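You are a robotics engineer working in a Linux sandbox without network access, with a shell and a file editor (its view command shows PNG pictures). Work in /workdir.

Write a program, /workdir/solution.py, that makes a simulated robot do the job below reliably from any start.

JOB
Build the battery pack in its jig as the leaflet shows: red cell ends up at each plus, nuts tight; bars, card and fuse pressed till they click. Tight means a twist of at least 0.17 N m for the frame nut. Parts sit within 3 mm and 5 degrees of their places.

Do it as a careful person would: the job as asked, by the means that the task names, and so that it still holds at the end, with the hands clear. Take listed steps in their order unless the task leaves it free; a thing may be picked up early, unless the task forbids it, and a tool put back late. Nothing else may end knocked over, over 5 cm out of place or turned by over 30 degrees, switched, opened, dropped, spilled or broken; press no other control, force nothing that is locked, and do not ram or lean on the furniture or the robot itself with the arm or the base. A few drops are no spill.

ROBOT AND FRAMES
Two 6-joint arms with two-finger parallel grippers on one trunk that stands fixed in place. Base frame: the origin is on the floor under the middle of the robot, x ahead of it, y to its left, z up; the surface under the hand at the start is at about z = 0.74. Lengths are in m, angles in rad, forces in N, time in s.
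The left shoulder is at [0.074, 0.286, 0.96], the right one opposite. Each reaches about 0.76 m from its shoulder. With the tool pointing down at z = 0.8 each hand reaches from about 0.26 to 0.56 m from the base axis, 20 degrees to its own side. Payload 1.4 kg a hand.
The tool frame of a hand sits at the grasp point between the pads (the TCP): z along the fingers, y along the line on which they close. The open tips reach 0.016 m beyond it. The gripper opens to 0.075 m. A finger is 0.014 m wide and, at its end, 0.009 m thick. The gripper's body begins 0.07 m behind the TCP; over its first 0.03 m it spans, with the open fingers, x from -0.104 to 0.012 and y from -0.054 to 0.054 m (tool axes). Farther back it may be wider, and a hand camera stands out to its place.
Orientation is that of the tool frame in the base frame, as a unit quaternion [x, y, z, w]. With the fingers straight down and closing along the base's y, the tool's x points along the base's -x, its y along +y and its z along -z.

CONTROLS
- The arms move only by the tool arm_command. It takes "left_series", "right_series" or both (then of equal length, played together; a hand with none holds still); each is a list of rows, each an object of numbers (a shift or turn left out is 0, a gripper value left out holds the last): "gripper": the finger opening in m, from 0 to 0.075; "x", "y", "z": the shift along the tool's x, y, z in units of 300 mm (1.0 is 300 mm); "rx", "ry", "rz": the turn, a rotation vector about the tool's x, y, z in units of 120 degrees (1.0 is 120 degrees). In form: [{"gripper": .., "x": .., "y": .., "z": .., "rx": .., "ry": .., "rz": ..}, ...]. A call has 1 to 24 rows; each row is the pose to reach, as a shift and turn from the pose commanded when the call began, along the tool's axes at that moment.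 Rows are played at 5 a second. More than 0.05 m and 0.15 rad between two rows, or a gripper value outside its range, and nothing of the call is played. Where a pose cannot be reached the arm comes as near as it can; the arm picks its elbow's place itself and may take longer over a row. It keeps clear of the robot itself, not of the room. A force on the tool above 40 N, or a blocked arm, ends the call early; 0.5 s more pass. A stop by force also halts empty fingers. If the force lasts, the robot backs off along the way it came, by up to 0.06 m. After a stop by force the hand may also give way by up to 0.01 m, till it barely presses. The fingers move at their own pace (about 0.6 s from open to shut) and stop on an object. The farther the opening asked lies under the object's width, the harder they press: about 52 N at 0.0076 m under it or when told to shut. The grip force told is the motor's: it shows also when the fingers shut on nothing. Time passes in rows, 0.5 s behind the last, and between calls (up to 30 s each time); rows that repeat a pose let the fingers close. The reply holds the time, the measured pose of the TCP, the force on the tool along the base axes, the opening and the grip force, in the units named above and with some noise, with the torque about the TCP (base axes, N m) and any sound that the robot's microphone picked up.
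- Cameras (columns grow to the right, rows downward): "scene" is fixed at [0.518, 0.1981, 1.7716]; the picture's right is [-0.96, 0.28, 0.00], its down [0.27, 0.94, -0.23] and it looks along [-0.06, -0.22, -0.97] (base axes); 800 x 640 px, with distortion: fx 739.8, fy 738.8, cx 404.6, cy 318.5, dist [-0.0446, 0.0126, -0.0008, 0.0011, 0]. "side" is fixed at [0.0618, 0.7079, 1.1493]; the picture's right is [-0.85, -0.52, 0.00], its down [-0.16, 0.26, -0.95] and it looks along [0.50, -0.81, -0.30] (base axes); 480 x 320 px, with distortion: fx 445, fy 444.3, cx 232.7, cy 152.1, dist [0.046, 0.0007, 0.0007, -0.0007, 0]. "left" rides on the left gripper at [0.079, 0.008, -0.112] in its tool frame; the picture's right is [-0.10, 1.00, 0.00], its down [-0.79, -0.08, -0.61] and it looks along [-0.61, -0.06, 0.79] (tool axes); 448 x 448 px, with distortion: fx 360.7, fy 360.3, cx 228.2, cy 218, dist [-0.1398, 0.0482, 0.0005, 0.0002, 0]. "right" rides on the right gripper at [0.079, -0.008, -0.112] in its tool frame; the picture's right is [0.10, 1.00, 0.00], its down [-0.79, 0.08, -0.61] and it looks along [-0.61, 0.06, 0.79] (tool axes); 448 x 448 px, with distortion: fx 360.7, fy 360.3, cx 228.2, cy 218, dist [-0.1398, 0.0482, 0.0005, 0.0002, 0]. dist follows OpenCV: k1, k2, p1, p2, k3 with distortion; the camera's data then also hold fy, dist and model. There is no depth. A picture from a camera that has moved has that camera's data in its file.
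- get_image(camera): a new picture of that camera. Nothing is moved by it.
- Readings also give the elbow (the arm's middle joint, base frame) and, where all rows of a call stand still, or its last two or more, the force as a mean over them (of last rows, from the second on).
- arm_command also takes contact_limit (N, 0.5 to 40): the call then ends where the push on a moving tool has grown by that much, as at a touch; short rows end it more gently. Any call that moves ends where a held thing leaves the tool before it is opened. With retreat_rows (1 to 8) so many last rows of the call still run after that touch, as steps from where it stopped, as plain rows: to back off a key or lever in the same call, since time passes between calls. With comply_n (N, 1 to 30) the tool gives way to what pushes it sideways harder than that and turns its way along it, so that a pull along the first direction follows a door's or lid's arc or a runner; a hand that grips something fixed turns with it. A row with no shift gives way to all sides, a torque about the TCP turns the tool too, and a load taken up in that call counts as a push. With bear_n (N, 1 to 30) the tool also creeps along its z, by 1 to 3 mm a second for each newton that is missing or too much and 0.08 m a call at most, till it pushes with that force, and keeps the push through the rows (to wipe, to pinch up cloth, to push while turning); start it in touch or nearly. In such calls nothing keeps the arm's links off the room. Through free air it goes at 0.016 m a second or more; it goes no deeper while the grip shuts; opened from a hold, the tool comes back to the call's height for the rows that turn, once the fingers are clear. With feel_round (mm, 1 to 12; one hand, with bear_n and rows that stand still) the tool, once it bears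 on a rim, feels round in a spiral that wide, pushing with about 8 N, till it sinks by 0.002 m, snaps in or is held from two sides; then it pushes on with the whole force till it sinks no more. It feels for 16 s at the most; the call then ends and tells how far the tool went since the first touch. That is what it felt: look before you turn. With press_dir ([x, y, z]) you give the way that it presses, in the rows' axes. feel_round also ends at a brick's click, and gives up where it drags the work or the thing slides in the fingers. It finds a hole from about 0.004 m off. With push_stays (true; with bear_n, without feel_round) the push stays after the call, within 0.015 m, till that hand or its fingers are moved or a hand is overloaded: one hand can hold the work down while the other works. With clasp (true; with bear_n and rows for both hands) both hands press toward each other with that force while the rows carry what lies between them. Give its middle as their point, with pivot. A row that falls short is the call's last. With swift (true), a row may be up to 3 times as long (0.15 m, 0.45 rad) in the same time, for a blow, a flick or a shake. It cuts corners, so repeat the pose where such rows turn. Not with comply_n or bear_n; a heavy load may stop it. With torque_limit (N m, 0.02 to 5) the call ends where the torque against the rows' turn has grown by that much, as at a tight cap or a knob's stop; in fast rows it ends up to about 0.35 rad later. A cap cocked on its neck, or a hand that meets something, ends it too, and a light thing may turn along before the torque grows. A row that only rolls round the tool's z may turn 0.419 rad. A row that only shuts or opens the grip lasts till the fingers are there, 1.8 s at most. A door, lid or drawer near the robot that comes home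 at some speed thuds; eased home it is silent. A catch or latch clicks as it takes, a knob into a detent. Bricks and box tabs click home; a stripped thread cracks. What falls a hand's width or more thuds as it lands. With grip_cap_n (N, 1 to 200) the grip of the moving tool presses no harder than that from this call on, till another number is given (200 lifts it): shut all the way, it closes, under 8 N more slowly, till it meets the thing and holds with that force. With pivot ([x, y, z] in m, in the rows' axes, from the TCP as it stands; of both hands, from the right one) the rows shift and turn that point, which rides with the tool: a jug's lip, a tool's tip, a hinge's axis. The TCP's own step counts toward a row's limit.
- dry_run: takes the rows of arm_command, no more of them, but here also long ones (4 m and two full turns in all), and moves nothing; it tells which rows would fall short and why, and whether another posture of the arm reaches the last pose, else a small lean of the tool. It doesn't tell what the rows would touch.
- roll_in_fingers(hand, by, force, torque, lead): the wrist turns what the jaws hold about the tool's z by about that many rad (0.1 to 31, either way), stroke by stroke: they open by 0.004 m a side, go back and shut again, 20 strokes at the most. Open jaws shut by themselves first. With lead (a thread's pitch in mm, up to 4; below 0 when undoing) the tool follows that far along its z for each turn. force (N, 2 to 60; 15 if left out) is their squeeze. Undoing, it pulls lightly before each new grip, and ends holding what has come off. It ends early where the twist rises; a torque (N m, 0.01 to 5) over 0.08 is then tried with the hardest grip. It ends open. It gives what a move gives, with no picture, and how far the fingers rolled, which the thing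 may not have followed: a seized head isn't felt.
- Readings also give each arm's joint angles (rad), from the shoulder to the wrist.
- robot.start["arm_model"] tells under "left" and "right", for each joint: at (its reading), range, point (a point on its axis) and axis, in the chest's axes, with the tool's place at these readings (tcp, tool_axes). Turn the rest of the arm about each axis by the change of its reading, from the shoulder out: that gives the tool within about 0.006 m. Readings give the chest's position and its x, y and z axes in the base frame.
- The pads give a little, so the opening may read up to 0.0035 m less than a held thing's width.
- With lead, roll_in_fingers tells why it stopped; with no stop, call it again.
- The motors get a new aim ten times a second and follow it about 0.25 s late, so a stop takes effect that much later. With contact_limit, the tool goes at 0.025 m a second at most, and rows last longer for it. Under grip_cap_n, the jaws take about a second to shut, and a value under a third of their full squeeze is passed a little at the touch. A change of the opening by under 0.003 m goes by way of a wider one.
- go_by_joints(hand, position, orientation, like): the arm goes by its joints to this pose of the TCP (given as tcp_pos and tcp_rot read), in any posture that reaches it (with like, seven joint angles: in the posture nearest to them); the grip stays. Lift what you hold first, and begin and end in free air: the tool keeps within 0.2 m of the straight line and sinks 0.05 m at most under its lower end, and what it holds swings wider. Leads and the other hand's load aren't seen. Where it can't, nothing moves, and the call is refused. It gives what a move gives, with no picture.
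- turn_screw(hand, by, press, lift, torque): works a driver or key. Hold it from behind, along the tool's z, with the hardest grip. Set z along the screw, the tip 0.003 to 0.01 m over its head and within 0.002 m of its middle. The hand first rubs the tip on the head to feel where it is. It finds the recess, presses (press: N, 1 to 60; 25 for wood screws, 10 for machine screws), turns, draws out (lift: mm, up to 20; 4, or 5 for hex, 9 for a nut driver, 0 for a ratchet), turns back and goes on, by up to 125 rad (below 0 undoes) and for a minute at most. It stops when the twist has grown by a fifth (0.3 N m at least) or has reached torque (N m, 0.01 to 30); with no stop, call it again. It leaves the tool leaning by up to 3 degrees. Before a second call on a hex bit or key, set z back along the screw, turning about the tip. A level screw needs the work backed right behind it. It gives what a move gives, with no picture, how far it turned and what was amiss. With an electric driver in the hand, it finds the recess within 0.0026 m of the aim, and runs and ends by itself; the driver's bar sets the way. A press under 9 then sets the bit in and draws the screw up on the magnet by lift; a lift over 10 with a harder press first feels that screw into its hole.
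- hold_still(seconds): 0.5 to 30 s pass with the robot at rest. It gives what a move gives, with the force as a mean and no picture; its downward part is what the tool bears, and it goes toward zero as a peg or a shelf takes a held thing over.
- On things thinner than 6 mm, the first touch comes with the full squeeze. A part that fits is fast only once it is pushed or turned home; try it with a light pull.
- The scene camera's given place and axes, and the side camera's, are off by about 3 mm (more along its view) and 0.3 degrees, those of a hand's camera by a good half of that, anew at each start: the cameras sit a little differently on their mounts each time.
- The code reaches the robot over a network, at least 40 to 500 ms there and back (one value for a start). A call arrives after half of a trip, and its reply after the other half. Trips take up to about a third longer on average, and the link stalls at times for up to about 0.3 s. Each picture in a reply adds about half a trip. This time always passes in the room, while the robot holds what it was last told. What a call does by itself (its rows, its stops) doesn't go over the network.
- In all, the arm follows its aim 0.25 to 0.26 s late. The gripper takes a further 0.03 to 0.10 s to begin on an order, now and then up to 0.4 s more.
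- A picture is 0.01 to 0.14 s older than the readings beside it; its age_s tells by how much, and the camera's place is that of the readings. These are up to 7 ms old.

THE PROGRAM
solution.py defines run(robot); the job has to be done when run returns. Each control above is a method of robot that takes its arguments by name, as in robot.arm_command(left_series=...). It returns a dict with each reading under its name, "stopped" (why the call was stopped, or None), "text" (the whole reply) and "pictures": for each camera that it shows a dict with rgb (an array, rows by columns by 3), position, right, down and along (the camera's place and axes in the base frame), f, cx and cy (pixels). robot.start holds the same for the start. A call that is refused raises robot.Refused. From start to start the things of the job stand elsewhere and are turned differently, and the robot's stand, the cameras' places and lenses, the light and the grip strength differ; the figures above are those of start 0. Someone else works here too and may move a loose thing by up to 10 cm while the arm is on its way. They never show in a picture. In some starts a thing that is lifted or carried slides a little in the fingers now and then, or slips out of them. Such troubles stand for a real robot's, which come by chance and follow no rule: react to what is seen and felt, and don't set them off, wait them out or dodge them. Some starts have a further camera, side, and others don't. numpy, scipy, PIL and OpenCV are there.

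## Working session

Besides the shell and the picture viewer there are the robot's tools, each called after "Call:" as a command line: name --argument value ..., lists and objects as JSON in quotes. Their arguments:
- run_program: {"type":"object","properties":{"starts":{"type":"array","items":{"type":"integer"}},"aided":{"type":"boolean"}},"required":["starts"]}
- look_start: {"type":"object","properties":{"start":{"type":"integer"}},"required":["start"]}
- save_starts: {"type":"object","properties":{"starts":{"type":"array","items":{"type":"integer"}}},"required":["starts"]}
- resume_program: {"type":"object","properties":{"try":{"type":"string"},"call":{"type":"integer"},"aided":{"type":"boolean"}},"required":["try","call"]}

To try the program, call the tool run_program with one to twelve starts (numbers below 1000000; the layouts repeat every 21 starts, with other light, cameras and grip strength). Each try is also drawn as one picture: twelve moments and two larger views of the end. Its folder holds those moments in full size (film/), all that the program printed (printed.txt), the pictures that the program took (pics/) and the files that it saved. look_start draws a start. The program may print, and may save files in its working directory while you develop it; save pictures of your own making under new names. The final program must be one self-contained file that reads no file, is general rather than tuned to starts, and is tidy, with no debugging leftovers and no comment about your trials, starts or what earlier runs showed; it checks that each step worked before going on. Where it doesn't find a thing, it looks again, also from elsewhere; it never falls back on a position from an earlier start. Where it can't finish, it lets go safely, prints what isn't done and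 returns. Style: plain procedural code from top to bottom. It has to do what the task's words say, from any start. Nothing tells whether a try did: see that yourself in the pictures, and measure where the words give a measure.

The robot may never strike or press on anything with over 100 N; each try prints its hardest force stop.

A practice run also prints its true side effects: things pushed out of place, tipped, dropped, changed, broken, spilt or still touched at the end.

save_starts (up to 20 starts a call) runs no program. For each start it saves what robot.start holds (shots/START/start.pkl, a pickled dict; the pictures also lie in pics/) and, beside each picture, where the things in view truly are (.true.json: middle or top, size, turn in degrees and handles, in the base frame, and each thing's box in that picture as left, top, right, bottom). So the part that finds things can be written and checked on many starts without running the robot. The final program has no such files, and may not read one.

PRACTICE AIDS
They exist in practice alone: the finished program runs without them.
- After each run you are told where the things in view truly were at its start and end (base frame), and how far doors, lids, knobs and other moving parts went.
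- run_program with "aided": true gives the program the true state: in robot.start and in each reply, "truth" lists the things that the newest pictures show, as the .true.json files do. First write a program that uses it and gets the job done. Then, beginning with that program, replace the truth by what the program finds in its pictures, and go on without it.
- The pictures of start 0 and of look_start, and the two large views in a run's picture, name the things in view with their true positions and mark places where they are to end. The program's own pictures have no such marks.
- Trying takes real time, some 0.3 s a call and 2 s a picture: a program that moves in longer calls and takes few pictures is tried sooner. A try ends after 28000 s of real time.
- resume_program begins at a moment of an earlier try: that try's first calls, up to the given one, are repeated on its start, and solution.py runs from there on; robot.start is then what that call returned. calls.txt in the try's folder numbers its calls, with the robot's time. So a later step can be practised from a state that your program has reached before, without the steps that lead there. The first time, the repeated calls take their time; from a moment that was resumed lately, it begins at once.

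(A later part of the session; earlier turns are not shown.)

```bash
cd /workdir && cat src/f_plan.py
```

```text
# ---------------------------------------------------------------- grasps

PAD = 9
PADS = (0, 0, PAD)
HOVER = 40
SLACK = 3
CHEST_FRONT, CHEST_TOP = 164, 872
BAR_GRIPS = [(0, 16, (0, -8, 8), (15, 12, 17.5)), (1, 40, (0, -3.5, 3.5), (15, 11, 5))]
CELL_GRIP = (0, 18, (0, -2, 2), (57, 50))
# For each kind: the axis that the fingers close along, the width there, and where the pads
# may lie along the other level axis and along z, the best first.
GRIPS = {
    "holder": [(0, 56.5, (0, -15, 15, -30, 30, -50, 50), (11, 14))],
    "frame": [(0, 30.5, (0, -20, 20, -45, 45, -70, 70, -100, 100), (9, 11.5))],
    "plus cell": [CELL_GRIP],
    "minus cell": [CELL_GRIP],
    "nut": [(0, 23, (0,), (11, 13, 4.5))],
    "blue bar": BAR_GRIPS,
    "yellow bar": [(0, 16, (0, -12, 12, -28, 28), (15, 12, 17.5))],
    "red bar": BAR_GRIPS,
    "card": [(1, 60, (0, -3, 3, -6, 6, -7, 7), (30, 34, 24)), (0, 6, (0,), (34, 37))],
    "fuse": [(1, 29, (0, -3, 3, -5.2, 5.2, -7.6, 7.6, -9.3, 9.3), (22, 26)), (0, 7.7, (0,), (26, 29))],
}


@cache
def symmetries(kind):
    """The turns about a part's z that leave it the same."""
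    count = 24 if is_round(kind) else 2 if kind.endswith(("bar", "fuse")) else 1
    return np.array([pose(turn=(0, 0, 2 * np.pi * k / count)) for k in range(count)])


def hand_skin():
    """Points over a hand that grips nothing, and opens by SLACK a side: x, y, z, the way they
    move as it opens, and how much room they need (0 to 2)."""
    rows = []
    fingers = [(lattice(x, (-0.5 * side, (thick + SLACK) * side), z), side, piece // 2)
               for side in BOTH for piece, (x, thick, z) in enumerate(FINGER_BLOCKS)]
    for block, side, need in fingers + [(block, 0, 2) for block in BODY]:
        sizes = [length(block[-1] - block[-1 - step]) for step in (4, 2, 1)]
        shares = lattice(*[np.linspace(0, 1, int(size / (6.5, 11, 18)[need]) + 2) for size in sizes])
        shares = shares[((shares == 0) | (shares == 1)).any(1)]
        points = np.where(lattice((0, 1), (0, 1), (0, 1)), shares[:, None], 1 - shares[:, None]).prod(2) @ block
        rows += [(*point, side, need) for point in points]
    return np.array(rows, np.float32)


SKIN = hand_skin()
PAD_FACE = lattice(evenly(-7, 7, 1), [0], evenly(2, TIP, 1))
# The corners of a hand that come nearest to the table.
OUTPOSTS = np.float32([(-7, 0, TIP), (7, 0, TIP), (-31, 0, 5), (-49, 0, -11), (-104, 0, -46.5), (88, 0, -104), (102, 0, -123)])


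def hand_points(tools, widths):
    tools = np.float32(tools)
    opening = np.float32(widths)[:, None] / 2 * tools[:, :3, 1]
    return SKIN[:, :3] @ tools[:, :3, :3].transpose(0, 2, 1) + tools[:, None, :3, 3] + opening[:, None] * SKIN[:, 3, None]


@cache
def grips_of(kind):
    """All the poses of a hand on a part, with their widths and how poorly they hold."""
    rows = []
    for rank, (axis, width, alongs, heights) in enumerate(GRIPS[kind]):
        for sign in BOTH if len(symmetries(kind)) == 1 else (1,):
            closing = sign * np.eye(3)[axis]
            upright = pose_of_axes([np.cross(closing, (0, 0, -1)), closing, (0, 0, -1)], 0)
            for angle, along, height in lattice(np.arange(0, 360, 5) * DEG, alongs, heights):
                pads = pose(along * np.eye(3)[1 - axis] + (0, 0, height), closing * angle) @ upright
                cost = 2 * rank + 3 * abs(along) / max(max(alongs), 10) + abs(height - heights[0]) / 8
                rows.append((pads @ pose((0, 0, -PAD)), width, cost))
    tools, widths, costs = map(np.array, zip(*rows))
    solids = shape_of(kind).solids
    body = hand_points(tools, widths)[:, SKIN[:, 3] == 0].reshape(-1, 3)
    free = ~np.any([is_inside(solid, body, 8).reshape(len(tools), -1).any(1) for solid in solids], 0)
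    touch = np.array([is_inside(solids[0], apply(tool, PAD_FACE), 0).mean() for tool in tools])
    free &= touch > [0.22 * touch[widths == width].max() for width in widths]
    return Record(tools=tools[free], widths=widths[free], costs=np.float32(costs[free]))


def room_around(*left_out):
    """Height maps of everything but these parts, each with a wider margin than the one before."""
    things = [thing for thing in known(*left_out) if thing.parent.kind != "arm"]
    heights = np.maximum(height_map(things), world.strangers)
    heights[:world.top.any(1).argmax() - 4] -= 50
    return np.array([cv2.dilate(heights, cv2.getStructuringElement(cv2.MORPH_ELLIPSE, (2 * cells + 1,) * 2)) + above
                     for cells, above in ((0, 0.8), (1, 0.8), (2, 1.5), (4, 6), (8, 14))])


def crowding(tools, widths, room):
    """A cost for how near the hand comes to things at each pose; infinite where it would touch them."""
    costs, need = np.zeros(len(tools)), np.int32(SKIN[:, 4])
    for start in range(0, len(tools), 100):
        batch = slice(start, start + 100)
        points = hand_points(tools[batch], widths[batch])
        rows, columns = map_cells(points)
        cells = np.ravel_multi_index((need, rows, columns), room.shape)
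        for level, cost in ((2, 0.7), (1, 4), (0, np.inf)):
            costs[batch][(room[level:].ravel()[cells] > points[..., 2] - float(table_level())).any(1)] = cost
    return costs


def body_room(reads):
    """How far ahead of the robot's base axis the hand stays, where it is lower than the chest's top."""
    corners = np.c_[np.vstack(BODY), np.ones(8 * len(BODY))].T
    return (reads[..., 0, :] @ corners + 3 * np.maximum(reads[..., 2, :] @ corners - CHEST_TOP, 0)).min(-1)


def strain(arm, tools, caution=1.0):
    """A cost for how near its limits and the robot's chest the arm is at each pose; infinite beyond them."""
    joints = joints_to_reach(arm, tools)
    slack = np.minimum(joints - arm.limits[0], arm.limits[1] - joints).min(-1)
    elbow = arm.bends[2] + arm.signs[2] * (joints[..., 2] - arm.at[2])
    room = body_room(tool_at(arm, joints)) - CHEST_FRONT
    cost = 4 * np.exp(-slack / 0.15) + 3 * np.exp((0.25 - elbow) / 0.3) + np.maximum(20 - room, 0) / 3
    return np.where((slack > 0.07 * caution - 0.045) & (elbow > 0.25 * caution) & (room > 10 * caution - 4), cost, np.inf)


def effort(arm, tools, lift):
    """The strain at each pose and above it, with a cost for being like one at which a step went wrong."""
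    costs = np.maximum(strain(arm, tools), strain(arm, raised(tools, lift)))
    for failed in arm.failures:
        near = length(tools[:, :2, 3] - failed[:2, 3]) < 25
        costs += 5 * (near & ((tools[:, :3, :3] * failed[:3, :3]).sum((1, 2)) > 2.97))
    return costs


# ---------------------------------------------------------------- planning a part's way

# What it costs to take a part anew, to put it in leaning, and to go on from a stand in the rack.
REGRASP, LEANING, STANDING = 7, 3, 17
# How a thin part may lean as it goes into a slot, which leaves the hand more room.
LEANS = {"card": (0, -0.16, 0.16), "fuse": (0, -0.2, 0.2)}
STROKE_STEP = 0.14


def station(thing, place, room, lift=HOVER):
    """A place of a part, with the cost of each way to hold it there (by arm, equal turn and grip)."""
    tools = (place @ symmetries(thing.kind))[:, None] @ thing.grips.tools
    pitch = np.arctan2(-tools[..., 2, 0], -tools[..., 2, 2])
    use = (np.abs(tools[..., 2, 1]) < 0.3) & (pitch > -42 * DEG) & (pitch < 77 * DEG)
    corners = OUTPOSTS @ tools[use][:, :3, :3].transpose(0, 2, 1) + tools[use][:, None, :3, 3]
    use[use] = (room[0][map_cells(corners)] < corners[..., 2] - table_level()).all(1)
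    costs = np.full((len(world.arms), *use.shape), np.inf, np.float32)
    for row, arm in zip(costs, world.arms):
        row[use] = effort(arm, tools[use], lift)
    return Record(place=place, costs=costs + np.float32((pitch / DEG - 10) / 30) ** 2, checked=False, toll=np.inf)


def station_at(thing, spot, room, toll=np.inf):
    """The station of a spot; a way may end there at this toll."""
    stop = station(thing, raised(where(spot.base) @ spot.held, spot.short), room, spot.depth + 20 if spot.depth else HOVER)
    stop.spot, stop.toll = spot, toll
    return stop


def check_room(thing, stop, room):
    """Adds to a station's costs how near the hand comes to other things."""
    turns, grips = np.nonzero(np.isfinite(stop.costs).any(0))
    tools = stop.place @ symmetries(thing.kind)[turns] @ thing.grips.tools[grips]
    stop.costs[:, turns, grips] += crowding(tools, thing.grips.widths[grips], room)
    stop.checked = True
    return stop


def is_as_usual(thing):
    """Tells if a part stands upright or lies in its usual way."""
    usual = resting(thing.shape, RESTS[thing.kind][0])[2, :3]
    return where(thing)[2, 2] > 0.8 or (where(thing) @ symmetries(thing.kind))[:, 2, :3].dot(usual).max() > 0.8


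def free_spots(thing, turn, room):
    """The spots on the table where a part that is turned so may be put down for a new grasp."""
    spots = []
    taken = (room[3] > 7) | (cv2.erode(world.top, np.ones((15, 15), np.uint8)) == 0)
    rest = resting(thing.shape, turn)
    corners = apply(rest, np.vstack(thing.shape.corners))
    sole = lattice(*[evenly(low - 6, high + 6, 6) for low, high in zip(corners.min(0)[:2], corners.max(0)[:2])], [0])
    centres = lattice(np.arange(260, 620, 20), np.arange(-400, 401, 20), [table_level()])
    for yaw in np.arange(0, 2 * np.pi / (len(symmetries(thing.kind)) if rest[2, 2] > 0.9 else 1) - 0.01, 15 * DEG):
        spin = pose(turn=(0, 0, yaw))
        free = centres[~taken[map_cells(centres[:, None] + apply(spin, sole))].any(1)]
        while len(free):
            spots.append(spot_on(world.table, np.linalg.inv(where(world.table)) @ pose(free[0]) @ spin @ rest))
            free = free[length(free - free[0]) > (50 if is_round(thing.kind) and rest[2, 2] > 0.9 else 70)]
    return spots


def stands_for(thing):
    """The spots in the card's slot of its rack, where a thin part stands upright for a new grasp."""
    if thing.kind not in LEANS:
        return []
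    depth = {"card": 12.6, "fuse": 11}[thing.kind]
    return [spot_on(first("card rack"), pose((-25, 0, 16.9 - depth), (0, 0, yaw)), depth, 8, lean)
            for yaw in (0, np.pi)[:3 - len(symmetries(thing.kind))] for lean in LEANS[thing.kind]]


def best_way(thing, start, stops):
    """The cheapest way from station to station: its cost and its legs as (to, arm, grip)."""
    costs, tolls = np.array([stop.costs.min(1) for stop in stops]), np.float32([stop.toll for stop in stops])
    onward, holding = tolls, []
    for _ in range(4 if np.isinf(tolls).any() else 1):
        table = costs + onward[:, None, None]
        holding.append((table.min(0) + thing.grips.costs, table.argmin(0)))
        onward = np.where(np.isinf(tolls), (costs + holding[-1][0]).min((1, 2)) + REGRASP, tolls)
    legs, total = [], (start.costs.min(1) + holding[-1][0]).min()
    while np.isinf(start.toll) and np.isfinite(total):
        value, following = holding.pop()
        arm, grip = np.unravel_index((start.costs.min(1) + value).argmin(), value.shape)
        start = stops[following[arm, grip]]
        legs.append((start, arm, grip))
    return total, legs


def turned(spot, turn):
    return Record(**vars(spot) | {"local": spot.local @ turn, "held": spot.held @ turn})


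def plan(thing, seat, by_table):
    """The first leg of a part's best way to its seat, or None."""
    thing.grips, room = grips_of(thing.kind), room_around(thing)
    start = check_room(thing, station(thing, where(thing), room), room)
    stops = [station_at(thing, spot_on(first(seat.base), seat.local, seat.depth, seat.rest, lean), room, LEANING * bool(lean))
             for lean in LEANS.get(thing.kind, [0])]
    if by_table:
        turns = RESTS[thing.kind][:1 if is_as_usual(thing) else 2]
        stops += [station_at(thing, spot, room) for turn in turns for spot in free_spots(thing, turn, room)]
        stops += [station_at(thing, spot, room, STANDING) for spot in stands_for(thing) if where(thing)[2, 2] < 0.8]
    cost, legs = best_way(thing, start, stops)
    while [check_room(thing, stop, room) for stop, _, _ in legs if not stop.checked]:
        cost, legs = best_way(thing, start, stops)
    if not legs:
        return None
    stop, arm, grip = legs[0]
    begin, end = (symmetries(thing.kind)[there.costs[arm, :, grip].argmin()] for there in (start, stop))
    return Record(cost=cost, thing=thing, arm=world.arms[arm], grip=begin @ thing.grips.tools[grip],
                  width=thing.grips.widths[grip], spot=turned(stop.spot, end @ begin.T), legs=legs)


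def choose_leg(things, seat):
    """The best next move toward a seat of any of these parts; the wider searches are made only where needed."""
    legs = []
    for by_table, enough in ((False, 11), (True, np.inf)):
        legs += filter(None, (plan(thing, seat, by_table) for thing in things))
        if any(leg.cost < enough for leg in legs):
            return min(legs, key=lambda leg: leg.cost)
    return None


def spare_spot(arm):
    """Where a hand can put down what it holds, as it holds it."""
    thing, room = arm.held, room_around()
    spots = stands_for(thing) + [spot for turn in RESTS[thing.kind] for spot in free_spots(thing, turn, room)]
    spots = [turned(spot, equal) for spot in spots for equal in symmetries(thing.kind)]
    places = np.array([raised(where(spot.base) @ spot.held, spot.short) for spot in spots])
    tools = places @ np.linalg.inv(thing.local)
    costs = effort(arm, tools, HOVER) + length(tools[:, :3, 3] - where(arm)[:3, 3]) / 200 + 3 * tools[:, 2, 2] - 3 * places[:, 2, 2]
    for index in np.argsort(costs)[:min(np.isfinite(costs).sum(), 200)]:
        if np.isfinite(crowding(tools[[index]], [thing.width], room)[0]):
            return spots[index]
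    raise Trouble(f"there is no room to put the {thing.kind} down")


def ways_onto(thing, room):
    """Poses of a shut hand with its tips on top of a part, and their costs for each arm."""
    body = apply(where(thing), thing.shape.corners[0])
    top = np.r_[body[body[:, 2] > body[:, 2].max() - 3].mean(0)[:2], body[:, 2].max()]
    angles = lattice(np.arange(-180, 180, 10), np.arange(-20, 65, 10))
    tools = np.array([pointing_down(top, yaw, pitch) @ pose((-7 * np.sign(pitch), 0, -TIP)) for yaw, pitch in angles * DEG])
    near = crowding(raised(tools, 1), np.zeros(len(tools)), room) + (angles[:, 1] / 15) ** 2
    return tools, np.array([near + effort(arm, tools, HOVER) for arm in world.arms])


def plan_press(thing):
    """The arm that presses on a part, and its pose on it."""
    tools, costs = ways_onto(thing, room_around(thing))
    arm, way = np.unravel_index(costs.argmin(), costs.shape)
    if np.isinf(costs[arm, way]):
        raise Trouble(f"the {thing.kind} cannot be pressed")
    return world.arms[arm], np.linalg.inv(where(thing)) @ tools[way]


def round_nut(nut, yaws):
    """The poses of a hand that has a nut between its pads, at these yaws."""
    return np.array([pointing_down(where(nut)[:3, 3] + (0, 0, 11 + PAD), yaw) for yaw in yaws])


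def plan_strokes(nut):
    """The arm that can turn a nut farthest in one stroke, and the yaws along that stroke."""
    yaws = np.arange(0, -10, -STROKE_STEP)
    tools = round_nut(nut, yaws)
    costs = np.array([strain(arm, tools) for arm in world.arms])
    for count in (23, 19, 15, 11, 7):
        worst = np.lib.stride_tricks.sliding_window_view(costs, count, 1).max(-1)
        arm, begin = np.unravel_index(worst.argmin(), worst.shape)
        if worst[arm, begin] < 2.5 + 25 / count:
            return world.arms[arm], yaws[begin:][:count]
    raise Trouble("the nut cannot be turned")


def shifts_to_grip(thing, room):
    """The straight shifts on the table that bring a part nearer to a place where it can be gripped, the best first."""
    place, points = where(thing), thing.shape.edges[::4, :3]
    sole = apply(place, points - 3 * np.sign(points - thing.shape.middle))
    across = np.arange(-340, 341, 20)
    shifts = lattice(np.arange(-160, 81, 20), across, [0])
    ends = map_cells(sole + shifts[:, None])
    free = ((room[2][ends] < 3) & (cv2.erode(world.top, np.ones((21, 21), np.uint8))[ends] > 0)).all(1)
    costs = np.full(len(shifts), 1e3, np.float32)
    for k in np.flatnonzero(free):
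        grip = check_room(thing, station(thing, pose(shifts[k]) @ place, room), room).costs.min()
        costs[k] = min(grip + max(sole[:, 0].mean() + shifts[k, 0] - 480, 0) / 15, 1e3)
    for _ in range(40):
        onward = cv2.erode(costs.reshape(-1, len(across)), cv2.getStructuringElement(cv2.MORPH_CROSS, (3, 3)))
        costs[free] = np.minimum(costs, onward.ravel() + 2)[free]
    for k in np.argsort(costs + length(shifts) / 60):
        if costs[k] < 1e3 and 15 < length(shifts[k]) < 130:
            if room[0][map_cells(sole + np.linspace(0.15, 1, 20)[:, None, None] * shifts[k])].max() < 3:
                yield shifts[k]


def shifts_to_topple(thing):
    """The shifts of its top that tip a long part from its side onto its underside, or from its head onto a side."""
    across, _, up = (where(thing)[:3, :3].T * (1, 1, 0))
    return [-15 * up] if length(up) > 0.7 else [15 * across, -15 * across]


def plan_drag(thing):
    """The arm, its pose on a part, and the shift by which it slides the part or tips it over."""
    room = room_around(thing)
    tools, costs = ways_onto(thing, room)
    usable = np.isfinite(costs).any(0) & (tools[:, 2, 3] < table_level() + 50)
    tools, costs = tools[usable], costs[:, usable]
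    toppled = where(thing)[2, 2] < 0.5 and thing.kind.endswith(("bar", "frame"))
    for shift in [] if not usable.any() else shifts_to_topple(thing) if toppled else shifts_to_grip(thing, room):
        near = [crowding(pose(share * shift) @ tools, np.zeros(len(tools)), room) for share in np.linspace(0.1, 1, 7)]
        total = costs + np.max(near, 0) + [strain(arm, pose(shift) @ tools) for arm in world.arms]
        arm, way = np.unravel_index(total.argmin(), total.shape)
        if np.isfinite(total[arm, way]):
            return world.arms[arm], np.linalg.inv(where(thing)) @ tools[way], shift * (1 + 8 / length(shift))
    raise Trouble(f"the {thing.kind} cannot be reached")
```

```bash
cd /workdir && cat src/g_move.py src/i_look.py
```

```text
# ---------------------------------------------------------------- moving

ROW_UNITS = np.repeat([300, 120 * DEG], 3)
STIFFNESS = 1000 * np.array([400, 400, 400, 20, 18, 9])  # of the joints, in N mm a rad


def act(control, **arguments):
    """Calls the robot and takes in its readings."""
    reply = getattr(world.robot, control)(**arguments)
    for arm in world.arms:
        note_pose(arm, read_pose(reply, arm.name))
        arm.gap = 1000 * reply[arm.name + "_finger_gap"]
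        arm.force, arm.moment = np.array(reply[arm.name + "_wrist_force"]), 1000 * np.array(reply[arm.name + "_moment"])
    heard = reply["text"].partition("heard:")[2].split("\n")[0]
    world.clicks += heard.count("snap") + heard.count("click") - heard.count("pop")
    return reply


def rows_for(origin, readings):
    """The rows that lead through these poses; the turn may grow beyond half a circle."""
    steps = np.array([offset(origin, reading) for reading in readings])
    for before, turn in zip(steps[:, 3:], steps[1:, 3:]):
        if length(turn - before) > np.pi:
            turn *= 1 - 2 * np.pi / length(turn)
    return [dict(zip(("x", "y", "z", "rx", "ry", "rz"), map(float, step / ROW_UNITS))) for step in steps]


def play(arm, readings, gap=None, told=None, **options):
    """Moves a hand through poses that are given as the robot reads them. A hand under load is not
    where it was last told to be."""
    origins = [arm.read if told is None else told, *readings]
    for start in range(0, len(readings), 24):
        rows = rows_for(origins[start], readings[start:start + 24])
        if gap is not None:
            rows[0]["gripper"] = float(np.clip(gap, 0, 75)) / 1000
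        reply = act("arm_command", **{arm.name + "_series": rows}, **options)
        if reply["stopped"]:
            break
    return reply


def between(start, end, step=35.0, turn=0.12):
    """Poses in a straight line after start and up to end."""
    motion = offset(start, end)
    count = int(max(length(motion[:3]) / step, length(motion[3:]) / turn)) + 1
    return [moved(start, motion * (k + 1) / count) for k in range(count)]


def go(arm, target, step=35.0, gap=None, **options):
    """Moves a hand straight to where it truly is at the target."""
    goal = reading_for(arm, target)
    return play(arm, between(arm.read, goal, step) + [goal], gap, **options)


def has_hold(arm):
    return arm.gap > max(arm.held.width - 5, 1)


def check_hold(arm):
    if arm.held and not has_hold(arm):
        raise Trouble(f"the {arm.held.kind} slipped out of the fingers")


def check_move(arm, reply):
    check_hold(arm)
    if reply["stopped"]:
        raise Trouble(f"the {arm.name} arm was stopped: {reply['stopped']}")


def servo(arm, target, within, turn=0.012, tries=4):
    """Corrects a hand till its grasp point, or the foot of what it holds, is at the target.
    The joints stick a little, so the wrist is left alone once it is near enough."""
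    point = arm.held.local[:3, 3] if arm.held else np.zeros(3)
    for _ in range(tries):
        shift = apply(target, point) - apply(where(arm), point)
        if length(offset(where(arm), target)[3:]) > turn or length(shift) > 6:
            goal = reading_for(arm, target)
        elif length(shift * (1, 1, 0.6)) > within:
            joints = joints_for(arm, arm.read)
            motions = motions_at(arm, joints)[:, :3]
            joints[:3] += np.linalg.solve(motions[:3] + np.cross(motions[3:].T, apply(arm.read, point)).T, shift)
            goal = tool_at(arm, joints)
        else:
            break
        check_move(arm, play(arm, between(arm.read, goal, 10) + [goal]))
        if length(arm.force) > 12:
            break
    if length(apply(target, point) - apply(where(arm), point)) > within + 4 or length(arm.force) > 12:
        raise Trouble(f"the {arm.name} hand is held up")


def spaced(arm, joints, step, turn):
    """Read poses along a path of joint angles, as far apart as a row may be."""
    poses = tool_at(arm, joints)
    motions = np.array([offset(a, b) for a, b in zip(poses, poses[1:])])
    rows = np.r_[0, np.cumsum(np.maximum(length(motions[:, :3]) / step, length(motions[:, 3:]) / turn))]
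    shares = np.linspace(0, 1, int(rows[-1]) + 3)[1:]
    marks = rows[-1] * np.minimum(shares * 1.1, 0.5 + shares / 2)
    return tool_at(arm, np.transpose([np.interp(marks, rows, angle) for angle in joints.T]))


def park_pose(arm):
    return pointing_down((200, arm.side * 520, 980), arm.side * 50 * DEG)


def path_depth(arm, joints, room):
    """How deep the hand and its load come into the room that other things need."""
    reads = tool_at(arm, joints)
    tools = np.array([locate_hand(arm, read)[0] for read in reads])
    points = hand_points(tools, np.full(len(tools), max(arm.gap, 30)))
    if arm.held:
        load = apply(arm.held.local, arm.held.shape.edges[::3, :3])
        points = np.hstack([points, [apply(tool, load) for tool in tools]])
    body = min(*body_room(reads[[0, -1]]), 180) - body_room(reads).min()
    return max((room[map_cells(points)] + table_level() - points[..., 2]).max(), body - 3)


def route(arm, target):
    """Joint angles that lead up, over everything and down to the target, by the lowest clear way."""
    start, room = where(arm), room_around()[-1]
    ends = [joints_for(arm, arm.read), joints_to_reach(arm, target)]
    drawn_in = joints_for(arm, pointing_down((330, arm.side * 300, 940)))
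    shares, ways = np.linspace(0, 1, 41)[:, None], []
    for lift, pull in sorted(lattice(np.arange(0, 141, 20), (0, 0.3, 0.6, 1)), key=lambda way: way @ (1, 150)):
        level = min(start[2, 3], target[2, 3]) + lift
        up, down = (joints_to_reach(arm, np.array([raised(end, share * max(0, level - end[2, 3])) for share in shares[::4, 0]]))
                    for end in (start, target))
        over = up[-1] + shares * (down[-1] - up[-1])
        over[:, 1:5] += pull * np.sin(np.pi * shares) * (drawn_in - over)[:, 1:5]
        over = np.clip(over, *(arm.limits + [[0.02], [-0.02]]))
        ways.append((path_depth(arm, over, room), np.vstack([ends[0], up[1:-1], over, down[-2:0:-1], ends[1]])))
        if ways[-1][0] <= 0:
            break
    return min(ways, key=lambda way: way[0])[1]


def sweep(arm, joints, gap=None):
    check_move(arm, play(arm, spaced(arm, joints, *((28, 0.11) if arm.held else (40, 0.125))), gap))


def park(arm):
    if length(where(arm)[:3, 3] - park_pose(arm)[:3, 3]) > 100:
        sweep(arm, route(arm, park_pose(arm)))


def travel(arm, target, gap=None):
    """Takes a hand to a pose in free air, with the other one out of the way."""
    for other in world.arms:
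        if other is not arm:
            park(other)
    sweep(arm, route(arm, target), gap)


def set_fingers(arm, gap):
    return play(arm, [arm.read] * 3, gap)


def lower(arm, depth):
    """Sinks a hand slowly till it touches, or by this much. Friction in the joints can pass for a
    touch, so it tries on till the hand sinks no more."""
    floor = where(arm)[2, 3] - depth
    for attempt in range(10):
        height = where(arm)[2, 3]
        goal = reading_for(arm, raised(where(arm), floor - height))
        reply = play(arm, between(arm.read, goal, 1.3), contact_limit=5)
        check_hold(arm)
        if where(arm)[2, 3] < floor + 1.5 or attempt and height - where(arm)[2, 3] < 0.7 or not reply["stopped"]:
            break


def ease_off(arm):
    """Takes back the push that a hand keeps up. The load on its soft joints tells where it is told to be."""
    for _ in range(3):
        if length(arm.force) > 4:
            joints = joints_for(arm, arm.read)
            torques = np.r_[arm.force, arm.moment + np.cross(arm.read[:3, 3], arm.force)] @ motions_at(arm, joints)
            told = tool_at(arm, joints - torques / STIFFNESS)
            play(arm, between(told, arm.read, 10, 0.06) + [arm.read], told=told)


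def bear_down(arm, force, shifts=np.zeros((10, 3)), **options):
    """Presses straight down with this force while the hand goes through these shifts, and eases off."""
    down = [-float(part) for part in where(arm)[2, :3]]
    play(arm, [pose(shift) @ arm.read for shift in shifts], bear_n=force, press_dir=down, **options)
    ease_off(arm)
    unsettle(arm)
    loosen(first("holder"), 2 * IN_PLAY)
    check_hold(arm)

# ---------------------------------------------------------------- looking

NUDGED = np.array([2.5, 2.5, 0.1, 0.002, 0.002, 0.08])
SLIDES = np.outer([0.05, 0.7, 3], [2, 0.1, 2, 0.004, 0.07, 0.004])
IN_PLAY = np.array([0.5, 0.5, 0.1, 0.001, 0.001, 0.003])


def is_loose(thing):
    return thing.kind not in FIXED and thing.parent.kind != "arm" and not any(seat.done and seat.part is thing for seat in world.seats)


def slide_doubt(shot, thing):
    """How far a held part may have slid: a wider doubt counts only if the part then fits the picture clearly better."""
    before, qualities = world.spread.copy(), []
    for doubt in SLIDES:
        loosen(thing, doubt, PADS)
        result = fit_part(shot, thing)
        qualities.append(result.quality if verdict(result) else 0)
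        world.spread = before.copy()
    return SLIDES[np.argmax(np.array(qualities) - (0, 0.1, 0.15))]


def follow(shot, thing):
    """Tracks a part; one that may have moved, and is not seen in its place, is sought a little way round."""
    if thing.parent.kind == "arm":
        loosen(thing, slide_doubt(shot, thing), PADS)
    thing.seen, before = track(shot, thing), world.spread.copy()
    if thing.seen is False and is_loose(thing):
        loosen(thing, 2 * NUDGED)
        thing.seen = bool(track(shot, thing))
        world.spread = world.spread if thing.seen else before


def lose(thing):
    thing.not_at.append(apply(where(thing), thing.shape.middle))
    thing.found, thing.misses, thing.hunts = False, 0, 0


def look(arm):
    """Takes a picture with a hand's camera, and fits all that it shows."""
    picture = world.robot.get_image(camera=arm.name)["pictures"][arm.name]
    note_pose(arm, camera_pose(picture) @ np.linalg.inv(arm.mount))
    shot = develop(picture, arm.camera)
    if arm.gap > 25 and not arm.held:
        calibrate_camera(shot, arm)
    slope = relative_slope(first("jig"), arm.camera)[:3]
    if np.trace(slope @ world.spread @ slope.T) > 4 ** 2:
        align(shot)
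    for thing in known():
        follow(shot, thing)
        ray = where(arm.camera)[:3, 3] - where(thing)[:3, 3]
        thing.misses = 0 if thing.seen else thing.misses + (thing.seen is False and ray[2] > 0.45 * length(ray))
        if thing.misses > 1 and is_loose(thing):
            lose(thing)
    return shot


def look_from_above():
    return develop(world.robot.get_image(camera="scene")["pictures"]["scene"], world.scene)


def astray(shot):
    """The loose parts that are lost, or that a picture doesn't show in their places."""
    return [thing for thing in world.things if is_loose(thing)
            and (not thing.found or verdict(fit_part(shot, thing)) is False)]


def search_all(shot, things, ways, qualities):
    """Looks for these parts in so many of their ways of resting; the clearest finds are settled first."""
    for least in qualities:
        for thing in things:
            if not thing.seen:
                search(shot, thing, RESTS[thing.kind][:ways], least)


def hunt():
    """Looks for lost parts with the hands' cameras, first where they were last and then all over the table."""
    lost = [thing for thing in world.things if not thing.found and thing.hunts < 2]
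    views = list(lattice((290, 430, 570), np.arange(-420, 421, 140)))
    for thing in lost:
        thing.hunts, thing.seen = thing.hunts + 1, None
    while views and not all(thing.found for thing in lost):
        sought = next(thing for thing in lost if not thing.found)
        homes = homes_of(sought)
        last = sought.not_at[-1] if sought.not_at else where(first(homes[0][0] if homes else "jig"))[:3, 3]
        x, y = views.pop(length(np.array(views) - last[:2]).argmin())
        arm = world.arms[int(y < 0)]
        tool = pointing_down((0.7 * x + 50, y, table_level() + 150), 0, (x - 450) / 10 * DEG)
        if world.top[map_cells(np.array([x, y]))]:
            travel(arm, tool, 75)
            search_all(look(arm), [thing for thing in lost if not thing.found], None, [1.05])


def survey():
    """Checks the loose parts from above, and finds those that are not where they were."""
    if not astray(look_from_above()):
        return
    for arm in world.arms:
        park(arm)
    shot = look_from_above()
    things = astray(shot)
    for thing in things:
        thing.seen = None
    search_all(shot, things, None, [1.25, 1])
    hunt()
    for arm in world.arms:
        park(arm)
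    survey_table(look_from_above())


def set_up(robot):
    """Parks the arms and finds all parts in the scene camera's picture."""
    world.__dict__.update(robot=robot, state=np.zeros(STATES), spread=np.zeros((STATES, STATES)), used=0, nodes=[],
                          top=None, strangers=0, clicks=0, seats=leaflet_steps())
    world.table = add_node(None, pose((0, 0, 740)), [0, 0, 10, 0, 0, 0])
    world.scene = add_node(None, camera_pose(robot.start["pictures"]["scene"]), [3, 3, 5] + [0.005] * 3, balance=None)
    world.arms = [add_arm("left", 1, robot.start), add_arm("right", -1, robot.start)]
    kinds = [*FIXED, *sorted((seat.kind for seat in world.seats), key=lambda kind: -shape_of(kind).radius)]
    world.things = [add_node(world.table, np.eye(4), np.zeros(6), kind=kind, shape=shape_of(kind), found=False,
                             seen=None, misses=0, hunts=0, not_at=[]) for kind in kinds]
    for arm in world.arms:
        sweep(arm, np.linspace(joints_for(arm, arm.read), joints_for(arm, park_pose(arm)), 40), 75)
    find_parts(look_from_above())


def find_parts(shot):
    survey_table(shot)
    world.leaflets *= 0
    search_all(shot, [thing for thing in world.things if thing.shape.radius > 60], 1, [0])
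    survey_table(shot)
    search_all(shot, world.things, 1, [1.25, 1])
    survey_table(shot)


def get_bearings():
    """Lets each hand look at the table from a few sides, which tells how far off its readings are."""
    x, y, _ = where(first("jig"))[:3, 3]
    for arm in world.arms:
        for ahead, aside, height, yaw, pitch in ((0, 130, 220, -20, 0), (60, 100, 160, -80, 20), (40, 150, 140, 45, 5)):
            at = (min(x, 380) + ahead, y / 2 + arm.side * aside, table_level() + height)
            travel(arm, pointing_down(at, arm.side * yaw * DEG, pitch * DEG))
            look(arm)
```

```bash
cd /workdir && cat src/j_skills.py dev/run1.py dev/hooks.py
```

```text
# ---------------------------------------------------------------- handling a part

JOLTED = np.array([1, 1, 1.5, 0.03, 0.03, 0.02])
# Where to aim, try by try, across and along the holder.
AIMS = np.array([(0, 0), (-1.3, 0), (1.3, 0), (0, 1.2), (0, -1.2), (-2.6, 0), (2.6, 0), (-1.3, 1.2), (1.3, -1.2),
                 (-1.3, -1.2), (1.3, 1.2), (-4, 0), (4, 0), (0, 0)])
# The parts that are lowered again and again till they go in; the others feel for their way.
# A slanted hand slides ahead as it touches, so the thin ones are aimed a little short.
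PECKS = {"plus cell": AIMS[[0, 0, 1, 2, 3, 4]], "minus cell": AIMS[[0, 0, 1, 2, 3, 4]],
         "card": AIMS - (0.7, 0), "fuse": AIMS - (0.7, 0)}
# The path on which the holder is slid over the jig's rim.
ZIGZAG = np.c_[6 * np.sin(np.arange(1, 25) * np.pi / 4), np.minimum(7, 10 * np.sin(np.arange(1, 25) * np.pi / 24)), np.zeros(24)]
NUT_GAP = 40
# The squeeze (N) and the twist (N m) with which a nut is run down, and with which it is tightened.
RUNNING, TIGHTENING = (15, 0.11), (36, 0.26)
ROCKING = np.outer([0] * 8 + [3, 6, 6, 3, 0, -3, -6, -6, -3, 0, 0], (1, 0, 0))


def look_at(arm, thing, doubt):
    loosen(thing, doubt)
    look(arm)


def approach(arm, thing, tool, gap):
    """Brings a hand over a pose on a part, and makes sure that the part is still there."""
    before = where(thing)
    travel(arm, raised(before @ tool, HOVER), gap)
    look_at(arm, thing, NUDGED * (1 if thing.parent is world.table else 0.2))
    if thing.found and thing.seen is False:
        lose(thing)
    shift = offset(before, where(thing))
    if not thing.found or length(shift[:3]) > 10 or length(shift[3:]) > 0.25:
        raise Trouble(f"the {thing.kind} is not where it was")
    servo(arm, raised(where(thing) @ tool, 20), 2.5, 0.03)
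    look(arm)


def lift(arm, height=HOVER):
    check_move(arm, go(arm, raised(where(arm), height), 15))


def pull_out(arm, holder):
    """Draws a part gently out of the pack, and lets go of it if the pack would come along."""
    thing = arm.held
    if play(arm, between(arm.read, raised(arm.read, 7), 0.7), contact_limit=3)["stopped"]:
        leave_on(arm, holder)
        set_fingers(arm, thing.width + 2 * SLACK)
        for seat in world.seats:
            seat.presses = 0
        raise Trouble(f"the {thing.kind} is stuck in the pack")


def pick(leg):
    arm, thing, wider = leg.arm, leg.thing, np.array([8, 4, 0])
    costs = crowding(np.array([where(thing) @ leg.grip] * 3), leg.width + wider, room_around(thing))
    gap = leg.width + 2 * SLACK + wider[np.minimum(costs, 9).argmin()]
    approach(arm, thing, leg.grip, gap)
    servo(arm, where(thing) @ leg.grip, 0.8)
    miss = offset(where(thing) @ leg.grip, where(arm)) * (1, 0, 1, 0, 1, 0)
    set_fingers(arm, 0)
    if abs(arm.gap + 1.5 - leg.width) > 3.5 or arm.gap < 1:
        set_fingers(arm, gap)
        lose(thing)
        raise Trouble(f"the fingers missed the {thing.kind}")
    base = thing.parent
    aside, lean = 0.15 if leg.width > 7 else 1, 0.012 if base is world.table else 0.025
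    settle(thing, arm, np.linalg.inv(moved(leg.grip, miss)), [0.5, aside, 0.5, 0.01, lean, 0.01], PADS)
    arm.held, thing.width, thing.not_at = thing, leg.width, []
    if base.kind == "holder":
        pull_out(arm, base)
    lift(arm)


def hand_over(arm, spot, height, aim=(0, 0)):
    """The pose of a hand that holds its part so high over a spot."""
    return pose((*where(spot.base)[:2, :2] @ aim, height)) @ where(spot.base) @ spot.held @ np.linalg.inv(arm.held.local)


def line_up(arm, spot, aim):
    """Brings the held part to just over its spot, going by the hand's camera."""
    thing = arm.held
    if spot.base.kind == "holder":
        loosen(spot.base, IN_PLAY)
    look(arm)
    if not np.isfinite(strain(arm, hand_over(arm, spot, spot.short), 0.4)) or not thing.seen:
        raise Trouble(f"the {thing.kind} has shifted too far in the fingers")
    servo(arm, hand_over(arm, spot, spot.depth + 5, aim), 1.5)
    look(arm)
    servo(arm, hand_over(arm, spot, spot.depth + 2.5, aim), 0.6, 0.008, 5)


def standing_out(thing, spot):
    """How high the part's highest-riding end stands above its place."""
    corners = np.vstack(thing.shape.corners) * (not is_round(thing.kind))
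    return (apply(where(thing), corners) - apply(pose_of(spot), corners))[:, 2].max()


def is_in(thing, spot, height):
    return standing_out(thing, spot) < height and length(where(thing)[:2, 3] - pose_of(spot)[:2, 3]) < 4.5


def feel_way(arm, spot):
    """Slides the held part about on the rim of its spot, with a light push, till it drops in."""
    if arm.held.kind != "holder":
        bear_down(arm, 8, feel_round=4)
        return
    for way in 1, -1, 1:
        if standing_out(arm.held, spot) > 2.2:
            bear_down(arm, 4, way * ZIGZAG @ pose_of(spot)[:3, :3].T)


def sink_in(arm, spot):
    """Lowers the held part into a spot, and aims anew where it stays on the rim."""
    thing, clicks = arm.held, world.clicks
    # A cell's foot can be seen only while it is above its neighbours.
    entry = 70 if thing.kind.endswith("cell") and np.isfinite(strain(arm, hand_over(arm, spot, 70))) else spot.depth + 20
    travel(arm, hand_over(arm, spot, entry))
    for aim in PECKS.get(thing.kind, AIMS[:5]):
        line_up(arm, spot, aim)
        lower(arm, standing_out(thing, spot) + 0.5 - spot.short)
        if standing_out(thing, spot) > spot.rest and thing.kind not in PECKS:
            feel_way(arm, spot)
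        look(arm)
        if is_in(thing, spot, spot.rest) or world.clicks > clicks:
            return
        lift(arm, (entry if entry == 70 else spot.depth + 8) - standing_out(thing, spot))
    raise Trouble(f"the {thing.kind} does not go into its place")


def leave_on(arm, base):
    thing, arm.held = arm.held, None
    settle(thing, base, np.linalg.inv(where(base)) @ where(thing), JOLTED)


def let_go(arm, spot):
    thing = arm.held
    ease_off(arm)
    leave_on(arm, spot.base)
    if spot.base is world.table:
        settle(thing, spot.base, spot.local, NUDGED)
    elif spot.short:
        settle(thing, spot.base, raised(spot.local, 2), JOLTED * (1, 1, 2, 1, 3, 1))
    set_fingers(arm, thing.width + 2 * SLACK)
    unsettle(arm)
    lift(arm, 25)
    look(arm)


def put_down(arm, spot):
    if spot.depth:
        sink_in(arm, spot)
    else:
        travel(arm, hand_over(arm, spot, 20))
        look(arm)
        servo(arm, hand_over(arm, spot, 5), 2.5)
        lower(arm, 6)
    let_go(arm, spot)


def stroke(arm, nut, angles, squeeze, twist):
    """Grips a nut, turns it clockwise through these angles and lets go. Tells what stopped the turn."""
    axis, start = pose(where(nut)[:3, 3]), where(arm)
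    path = [axis @ pose((0, 0, -0.3 * angle), (0, 0, -angle)) @ np.linalg.inv(axis) @ start for angle in angles]
    reply = play(arm, [arm.read] + [reading_for(arm, tool) for tool in path], 0, grip_cap_n=squeeze, torque_limit=twist)
    play(arm, [arm.read], NUT_GAP, grip_cap_n=200)
    unsettle(arm)
    return reply["stopped"] or ""


def swing(arm, nut, spot, yaws, end):
    """Turns an open hand round a nut to one of these yaws, and looks at it."""
    tools = round_nut(nut, yaws)
    now = (tools[:, :3, 0] @ where(arm)[:3, 0]).argmax()
    steps = np.linspace(now, end, abs(end - now) // 2 + 2).round().astype(int)
    check_move(arm, play(arm, [reading_for(arm, tools[k]) for k in steps[1:]], swift=True))
    loosen(spot.base, 3 * IN_PLAY)
    height = np.clip(nut.local[2, 3] - spot.local[2, 3], 0, spot.rest)
    settle(nut, spot.base, raised(spot.local, height), [0.3, 0.3, 0.8, 0.005, 0.005, 0])
    look(arm)


def tighten(nut, spot):
    """Runs down a nut that sits on its post with a light grip, and then tightens it slowly with a firm one."""
    arm, yaws = plan_strokes(nut)
    entry = strain(arm, raised(round_nut(nut, yaws), HOVER)).argmin()
    approach(arm, nut, np.linalg.inv(where(nut)) @ round_nut(nut, yaws)[entry], NUT_GAP)
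    servo(arm, round_nut(nut, yaws)[entry], 1.5)
    for end in len(yaws) - 1, len(yaws) // 2, 0:
        swing(arm, nut, spot, yaws, end)
    down = tight = False
    for _ in range(450 // len(yaws)):
        if tight or nut.misses:
            break
        servo(arm, round_nut(nut, yaws)[0], 1.2, 0.02, 2)
        stop = stroke(arm, nut, 0.02 * np.arange(1, 24), *TIGHTENING) if down else stroke(arm, nut, yaws[0] - yaws[1:], *RUNNING)
        swing(arm, nut, spot, yaws, 0)
        tight = down and ("torque" in stop or "twist" in stop) and is_in(nut, spot, 3)
        down = bool(stop) or not down and is_in(nut, spot, 0)
    swing(arm, nut, spot, yaws, entry)
    lift(arm)
    return tight


def thumb(thing):
    """Presses on a part with the shut fingers, and rocks it across the holder."""
    arm, tool = plan_press(thing)
    approach(arm, thing, tool, 0)
    servo(arm, raised(where(thing) @ tool, 3), 0.7)
    clicks = world.clicks
    lower(arm, 8)
    if world.clicks == clicks:
        bear_down(arm, 25, ROCKING @ where(thing)[:3, :3].T)
    lift(arm, 25)
    look_at(arm, thing, JOLTED)


def install(arm, seat, spot):
    """Puts the held part in its seat."""
    thing, seat.clicks_before = arm.held, world.clicks
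    sink_in(arm, spot)
    if seat.clicks and world.clicks == seat.clicks_before and not spot.short:
        bear_down(arm, 20, feel_round=3)
    seat.part, seat.spot, seat.presses = thing, spot, 0
    let_go(arm, spot)


def is_waiting(seat):
    """Tells if a part sits in its seat, and has only to be made fast. A nut is never taken off again."""
    thing = seat.part
    return bool(thing) and thing.found and is_in(thing, seat.spot, seat.rest) and (seat.presses < 4 or thing.kind == "nut")


def fasten(seat):
    """Screws or presses home the part that sits in a seat."""
    thing = seat.part
    seat.presses += 1

    def is_home():
        return thing.seen is not False and is_in(thing, seat.spot, 2.5) and world.clicks >= seat.clicks_before + seat.clicks

    if thing.kind != "nut" and not is_home():
        thumb(thing)
    if thing.kind == "nut" and not tighten(thing, seat.spot) or not is_home():
        raise Trouble(f"the {thing.kind} is not fast in its place")
    settle(thing, seat.spot.base, seat.spot.local, [1, 1, 0.3, 0.005, 0.005, 0.005])
    seat.done = True


def drag(thing):
    """Presses on a part that no grasp can take, and slides it to where there is more room and reach."""
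    arm, tool, shift = plan_drag(thing)
    approach(arm, thing, tool, 0)
    servo(arm, raised(where(thing) @ tool, 3), 1.5)
    lower(arm, 8)
    start = where(arm)
    bear_down(arm, 6, np.linspace(0, 1, 24)[:, None] * (reading_for(arm, pose(shift) @ start) - arm.read)[:3, 3])
    went = (where(arm) - start)[:3, 3] * (1, 1, 0)
    settle(thing, world.table, np.linalg.inv(where(world.table)) @ pose(went) @ where(thing), 2 * NUDGED)
    lift(arm, 25)
    shot = look(arm)
    if where(thing)[2, 2] < 0.5 or not thing.seen:
        thing.seen = None
        search_all(shot, [thing], None, [1.05])


def note_trouble(trouble):
    print(trouble)
    for arm in world.arms:
        arm.failures.append(where(arm))


def clear_hands():
    """After a trouble: sets down what a hand still holds, and takes the hands up."""
    for arm in world.arms:
        for _ in range(2):
            if arm.held and has_hold(arm):
                try:
                    lift(arm, 25)
                    put_down(arm, spare_spot(arm))
                except (Trouble, world.robot.Refused) as trouble:
                    note_trouble(trouble)
        if arm.held:
            thing = arm.held
            if has_hold(arm):
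                go(arm, raised(where(arm), table_level() - where(arm)[2, 3]), 3, contact_limit=5)
            leave_on(arm, world.table)
            lose(thing)
            set_fingers(arm, thing.width + 2 * SLACK)
        if where(arm)[2, 3] < table_level() + 130:
            go(arm, raised(where(arm), HOVER), 15)


def advance(seat):
    """Takes the next step toward filling a seat."""
    if is_waiting(seat):
        fasten(seat)
        return
    survey()
    things = [thing for thing in known() if thing.kind == seat.kind and is_loose(thing)]
    if is_waiting(seat):
        return
    if not things:
        raise Trouble(f"no {seat.kind} is to be seen")
    leg = choose_leg(things, seat)
    if leg is None:
        drag(things[0])
        return
    pick(leg)
    if leg.spot.base.kind == seat.base:
        install(leg.arm, seat, leg.spot)
    else:
        put_down(leg.arm, leg.spot)


def fill_seat(seat):
    for _ in range(18):
        try:
            advance(seat)
        except (Trouble, world.robot.Refused) as trouble:
            note_trouble(trouble)
            clear_hands()
        if seat.done:
            return True
    return False
def strip_test(nut):
    arm,yaws=plan_strokes(nut)
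    approach(arm,nut,np.linalg.inv(where(nut))@round_nut(nut,yaws)[3],NUT_GAP)
    for sq,tw in ((10,4),(15,4),(22,4),(36,.4),(36,.6),(36,4),(60,4)):
        swing(arm,nut,yaws,3); servo(arm,round_nut(nut,yaws)[3],1.2); print('STRIP',sq); stroke(arm,nut,.025*np.arange(1,24),sq,tw)
    lift(arm)
def run(robot):
    robot=Spy(robot); D.cap=4000; out=[]; k=int(os.getcwd().split('start')[-1])
    try:
        set_up(robot); get_bearings()
        print([(t.kind,t.found) for t in world.things if not t.found])
        for i,seat in enumerate(world.seats):
            t=D.t; ok=fill_seat(seat); out.append(f"{seat.kind[:4]}{'' if ok else ' FAILED'} {D.t-t:.0f}"); print('SEAT',out[-1],f'real {time.time()-D.t0:.0f}')
            if not ok and i<12: break
            if i==10 and k==106: strip_test(seat.part)
        [park(a) for a in world.arms]; look_from_above()
    except SystemError: out.append('CAP')
    except Exception: traceback.print_exc(file=__import__('sys').stdout)
    say(', '.join(out),f'real {time.time()-D.t0:.0f}')
import pickle,os,time,traceback
from PIL import Image
np.set_printoptions(linewidth=200,suppress=True,precision=2)
D=Record(n=0,t=0,t0=time.time(),pics=0,cap=3300)
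import builtins
LOG=open('log.txt','a',buffering=1)
def print(*a,**k): builtins.print(*a,**{**k,'file':LOG})
def say(*a): print(*a); builtins.print(*a)
def fmt(v): return '['+' '.join(f'{x:.1f}' for x in v)+']'
def six(v): return fmt(np.asarray(v)*[1,1,1,57.3,57.3,57.3])
class Spy:
    def __init__(s,r): s.r=r; s.start=r.start; s.Refused=r.Refused
    def __getattr__(s,name):
        f=getattr(s.r,name)
        def g(**k):
            if time.time()-D.t0>D.cap: raise SystemError('real-time cap')
            r=f(**k); D.n+=1
            if 'time' in r:
                D.t=r['time']; h=k.get('hand') or ('left' if 'left_series' in k else 'right'); rows=k.get(h+'_series',[])
                std=('time','left','right','chest')
                extra=[l for l in r['text'].split('\n') if not l.startswith(std) or 'hand' in l[:12]]
                last=[rows[-1].get(c,0)*300 for c in 'xyz'] if rows else []
                a=[x for x in world.arms if x.name==h][0]
                print(f"  {D.n} t{D.t:.0f} {name[:4]} {h[0]} n{len(rows)} d{fmt(a.read[:3,:3]@last) if rows else ''} got{fmt(read_pose(r,h)[:3,3]-a.read[:3,3])} F{fmt(r[h+'_wrist_force'])}{' Mz%.2f G%.0f'%(r[h+'_moment'][2],r[h+'_grasp_force']) if 'torque_limit' in k or 'grip_cap_n' in k else ''} gap{r[h+'_finger_gap']*1000:.1f}",{a:b for a,b in k.items() if 'series' not in a} or '',r['stopped'] or '',*extra)
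            elif name=='dry_run': print(' ',D.n,'dry',r['text'][:100])
            return r
        return g
def draw(shot,s=2):
    im=cv2.resize(np.uint8(shot.rgb),None,fx=s,fy=s,interpolation=cv2.INTER_CUBIC)
    pl=placed(known())
    if pl:
        sg=in_sight(shot,where(shot.camera),pl,pl)
        for p in pixels_of(shot,sg.edges[:,:3]): cv2.circle(im,tuple(np.round(((p+.5)*s-.5)*16).astype(int)),9,(255,0,255),-1,cv2.LINE_AA,4)
    return im
def state():
    return {k:v for k,v in world.__dict__.items() if k not in('robot','last')}
def slim():
    for t in world.things: t.__dict__.pop('grips',None); t.__dict__.pop('result',None)
def checkpoint(extra=None):
    slim(); pickle.dump((state(),D.n,extra),open(f'ck{D.n:04d}.pkl','wb')); print('CHECKPOINT',D.n,f'real {time.time()-D.t0:.0f}s')
_develop=develop
def develop(picture,camera):
    shapes=[t.__dict__.pop('shape') for t in world.things]; slim()
    pickle.dump((picture,camera,state()),open(f'p{D.n:04d}.pkl','wb'))
    for t,s in zip(world.things,shapes): t.shape=s
    return _develop(picture,camera)
_look=look
def look(arm):
    before=where(arm); loc=[t.local for t in world.things]
    shot=_look(arm); out=[]
    for t,l in zip(world.things,loc):
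        if t.found and t.seen is not None:
            d=offset(l,t.local); big=length(d[:3])>.4 or t is arm.held
            if big or not t.seen: out.append(f"{t.kind}{'' if t.seen else '!!'} {t.result.support:.2f}/{t.result.colour:.2f}"+(six(d) if big else '') if t.result else t.kind+'!!none')
    print(f'  {D.n} look {arm.name[0]} hand',six(offset(before,where(arm))),' '.join(out))
    return shot
_pick=pick
def pick(leg):
    pit=lambda M:round(np.arctan2(-M[2,0],-M[2,2])/DEG)
    print(f"PICK {leg.thing.kind} {leg.arm.name} at{fmt(where(leg.thing)[:3,3])} cost {leg.cost:.1f} legs {len(leg.legs)} pitch {pit(where(leg.thing)@leg.grip)}/{pit(pose_of(leg.spot)@leg.grip)} pad{fmt(apply(leg.grip,(0,0,PAD)))}")
    return _pick(leg)
def restore(robot,path):
    st,D.n,extra=pickle.load(open(path,'rb')); world.__dict__.update(st); world.robot=robot
    for t in world.things: t.shape=shape_of(t.kind)
    for s,n in zip(world.seats,leaflet_steps()): s.__dict__.update({k:v for k,v in n.__dict__.items() if k not in ('part','done')})
    return extra
def rel(thing,spot):
    d=offset(pose_of(spot),where(thing)); R=where(spot.base)[:3,:3].T
    return fmt(R@(where(thing)[:3,3]-pose_of(spot)[:3,3]))+fmt(R@pose_of(spot)[:3,:3]@d[3:]*57.3)
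_in=is_in
def is_in(thing,spot,h):
    v=_in(thing,spot,h)
    if getattr(D,'lastin',None)==(D.n,v): return v
    D.lastin=(D.n,v); print(f'      in? {v} {thing.kind} out {standing_out(thing,spot):.1f}',rel(thing,spot)); return v
def traced(name):
    f=globals()[name]
    def g(arm,*a,**o):
        t=arm.held if getattr(D,'held',None) is arm.held else None
        b=t and rel(t,D.spot); f(arm,*a,**o)
        if t: print('      '+name,t.kind,b.split(']')[0]+'] ->',rel(t,D.spot))
    globals()[name]=g
traced('lower'); traced('bear_down')
_lu=line_up
def line_up(arm,spot,aim): D.spot=spot; D.held=arm.held; print('    AIM',fmt(aim)); return _lu(arm,spot,aim)
_pd0=put_down
def put_down(arm,spot): D.spot=spot; D.held=arm.held; print('PUT',arm.held.kind,fmt(pose_of(spot)[:3,3])); return _pd0(arm,spot)
_pp=plan_press
def plan_press(thing):
    w=_pp(thing); M=where(thing)@w[1]; print('THUMB',thing.kind,w[0].name,'z',M[:3,2],'x',M[:3,0]); return w
_sd=slide_doubt
def slide_doubt(shot,thing):
    d=_sd(shot,thing)
    if d[0]>.5: print('      SLID',thing.kind,d[0])
    return d
_ch=clear_hands
def clear_hands(): print('CLEAR HANDS'); _ch()
_pd=plan_drag
def plan_drag(thing):
    w=_pd(thing); M=where(thing)@w[1]; print('DRAG',thing.kind,w[0].name,fmt(where(thing)[:3,3]),'shift',fmt(w[2]),'z',M[:3,2],'x',M[:3,0]); return w
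_lose=lose
def lose(thing): print('LOSE',thing.kind,fmt(where(thing)[:3,3])); _lose(thing)
_search=search
def search(shot,thing,turns,least):
    _search(shot,thing,turns,least)
    if D.n>8: print('   search',thing.kind,least,thing.seen,[(round(r[0],2),fmt((where(r[1])@r[2])[:3,3]),round(r[2][2,2],1)) for r in world.last[:2]])
```

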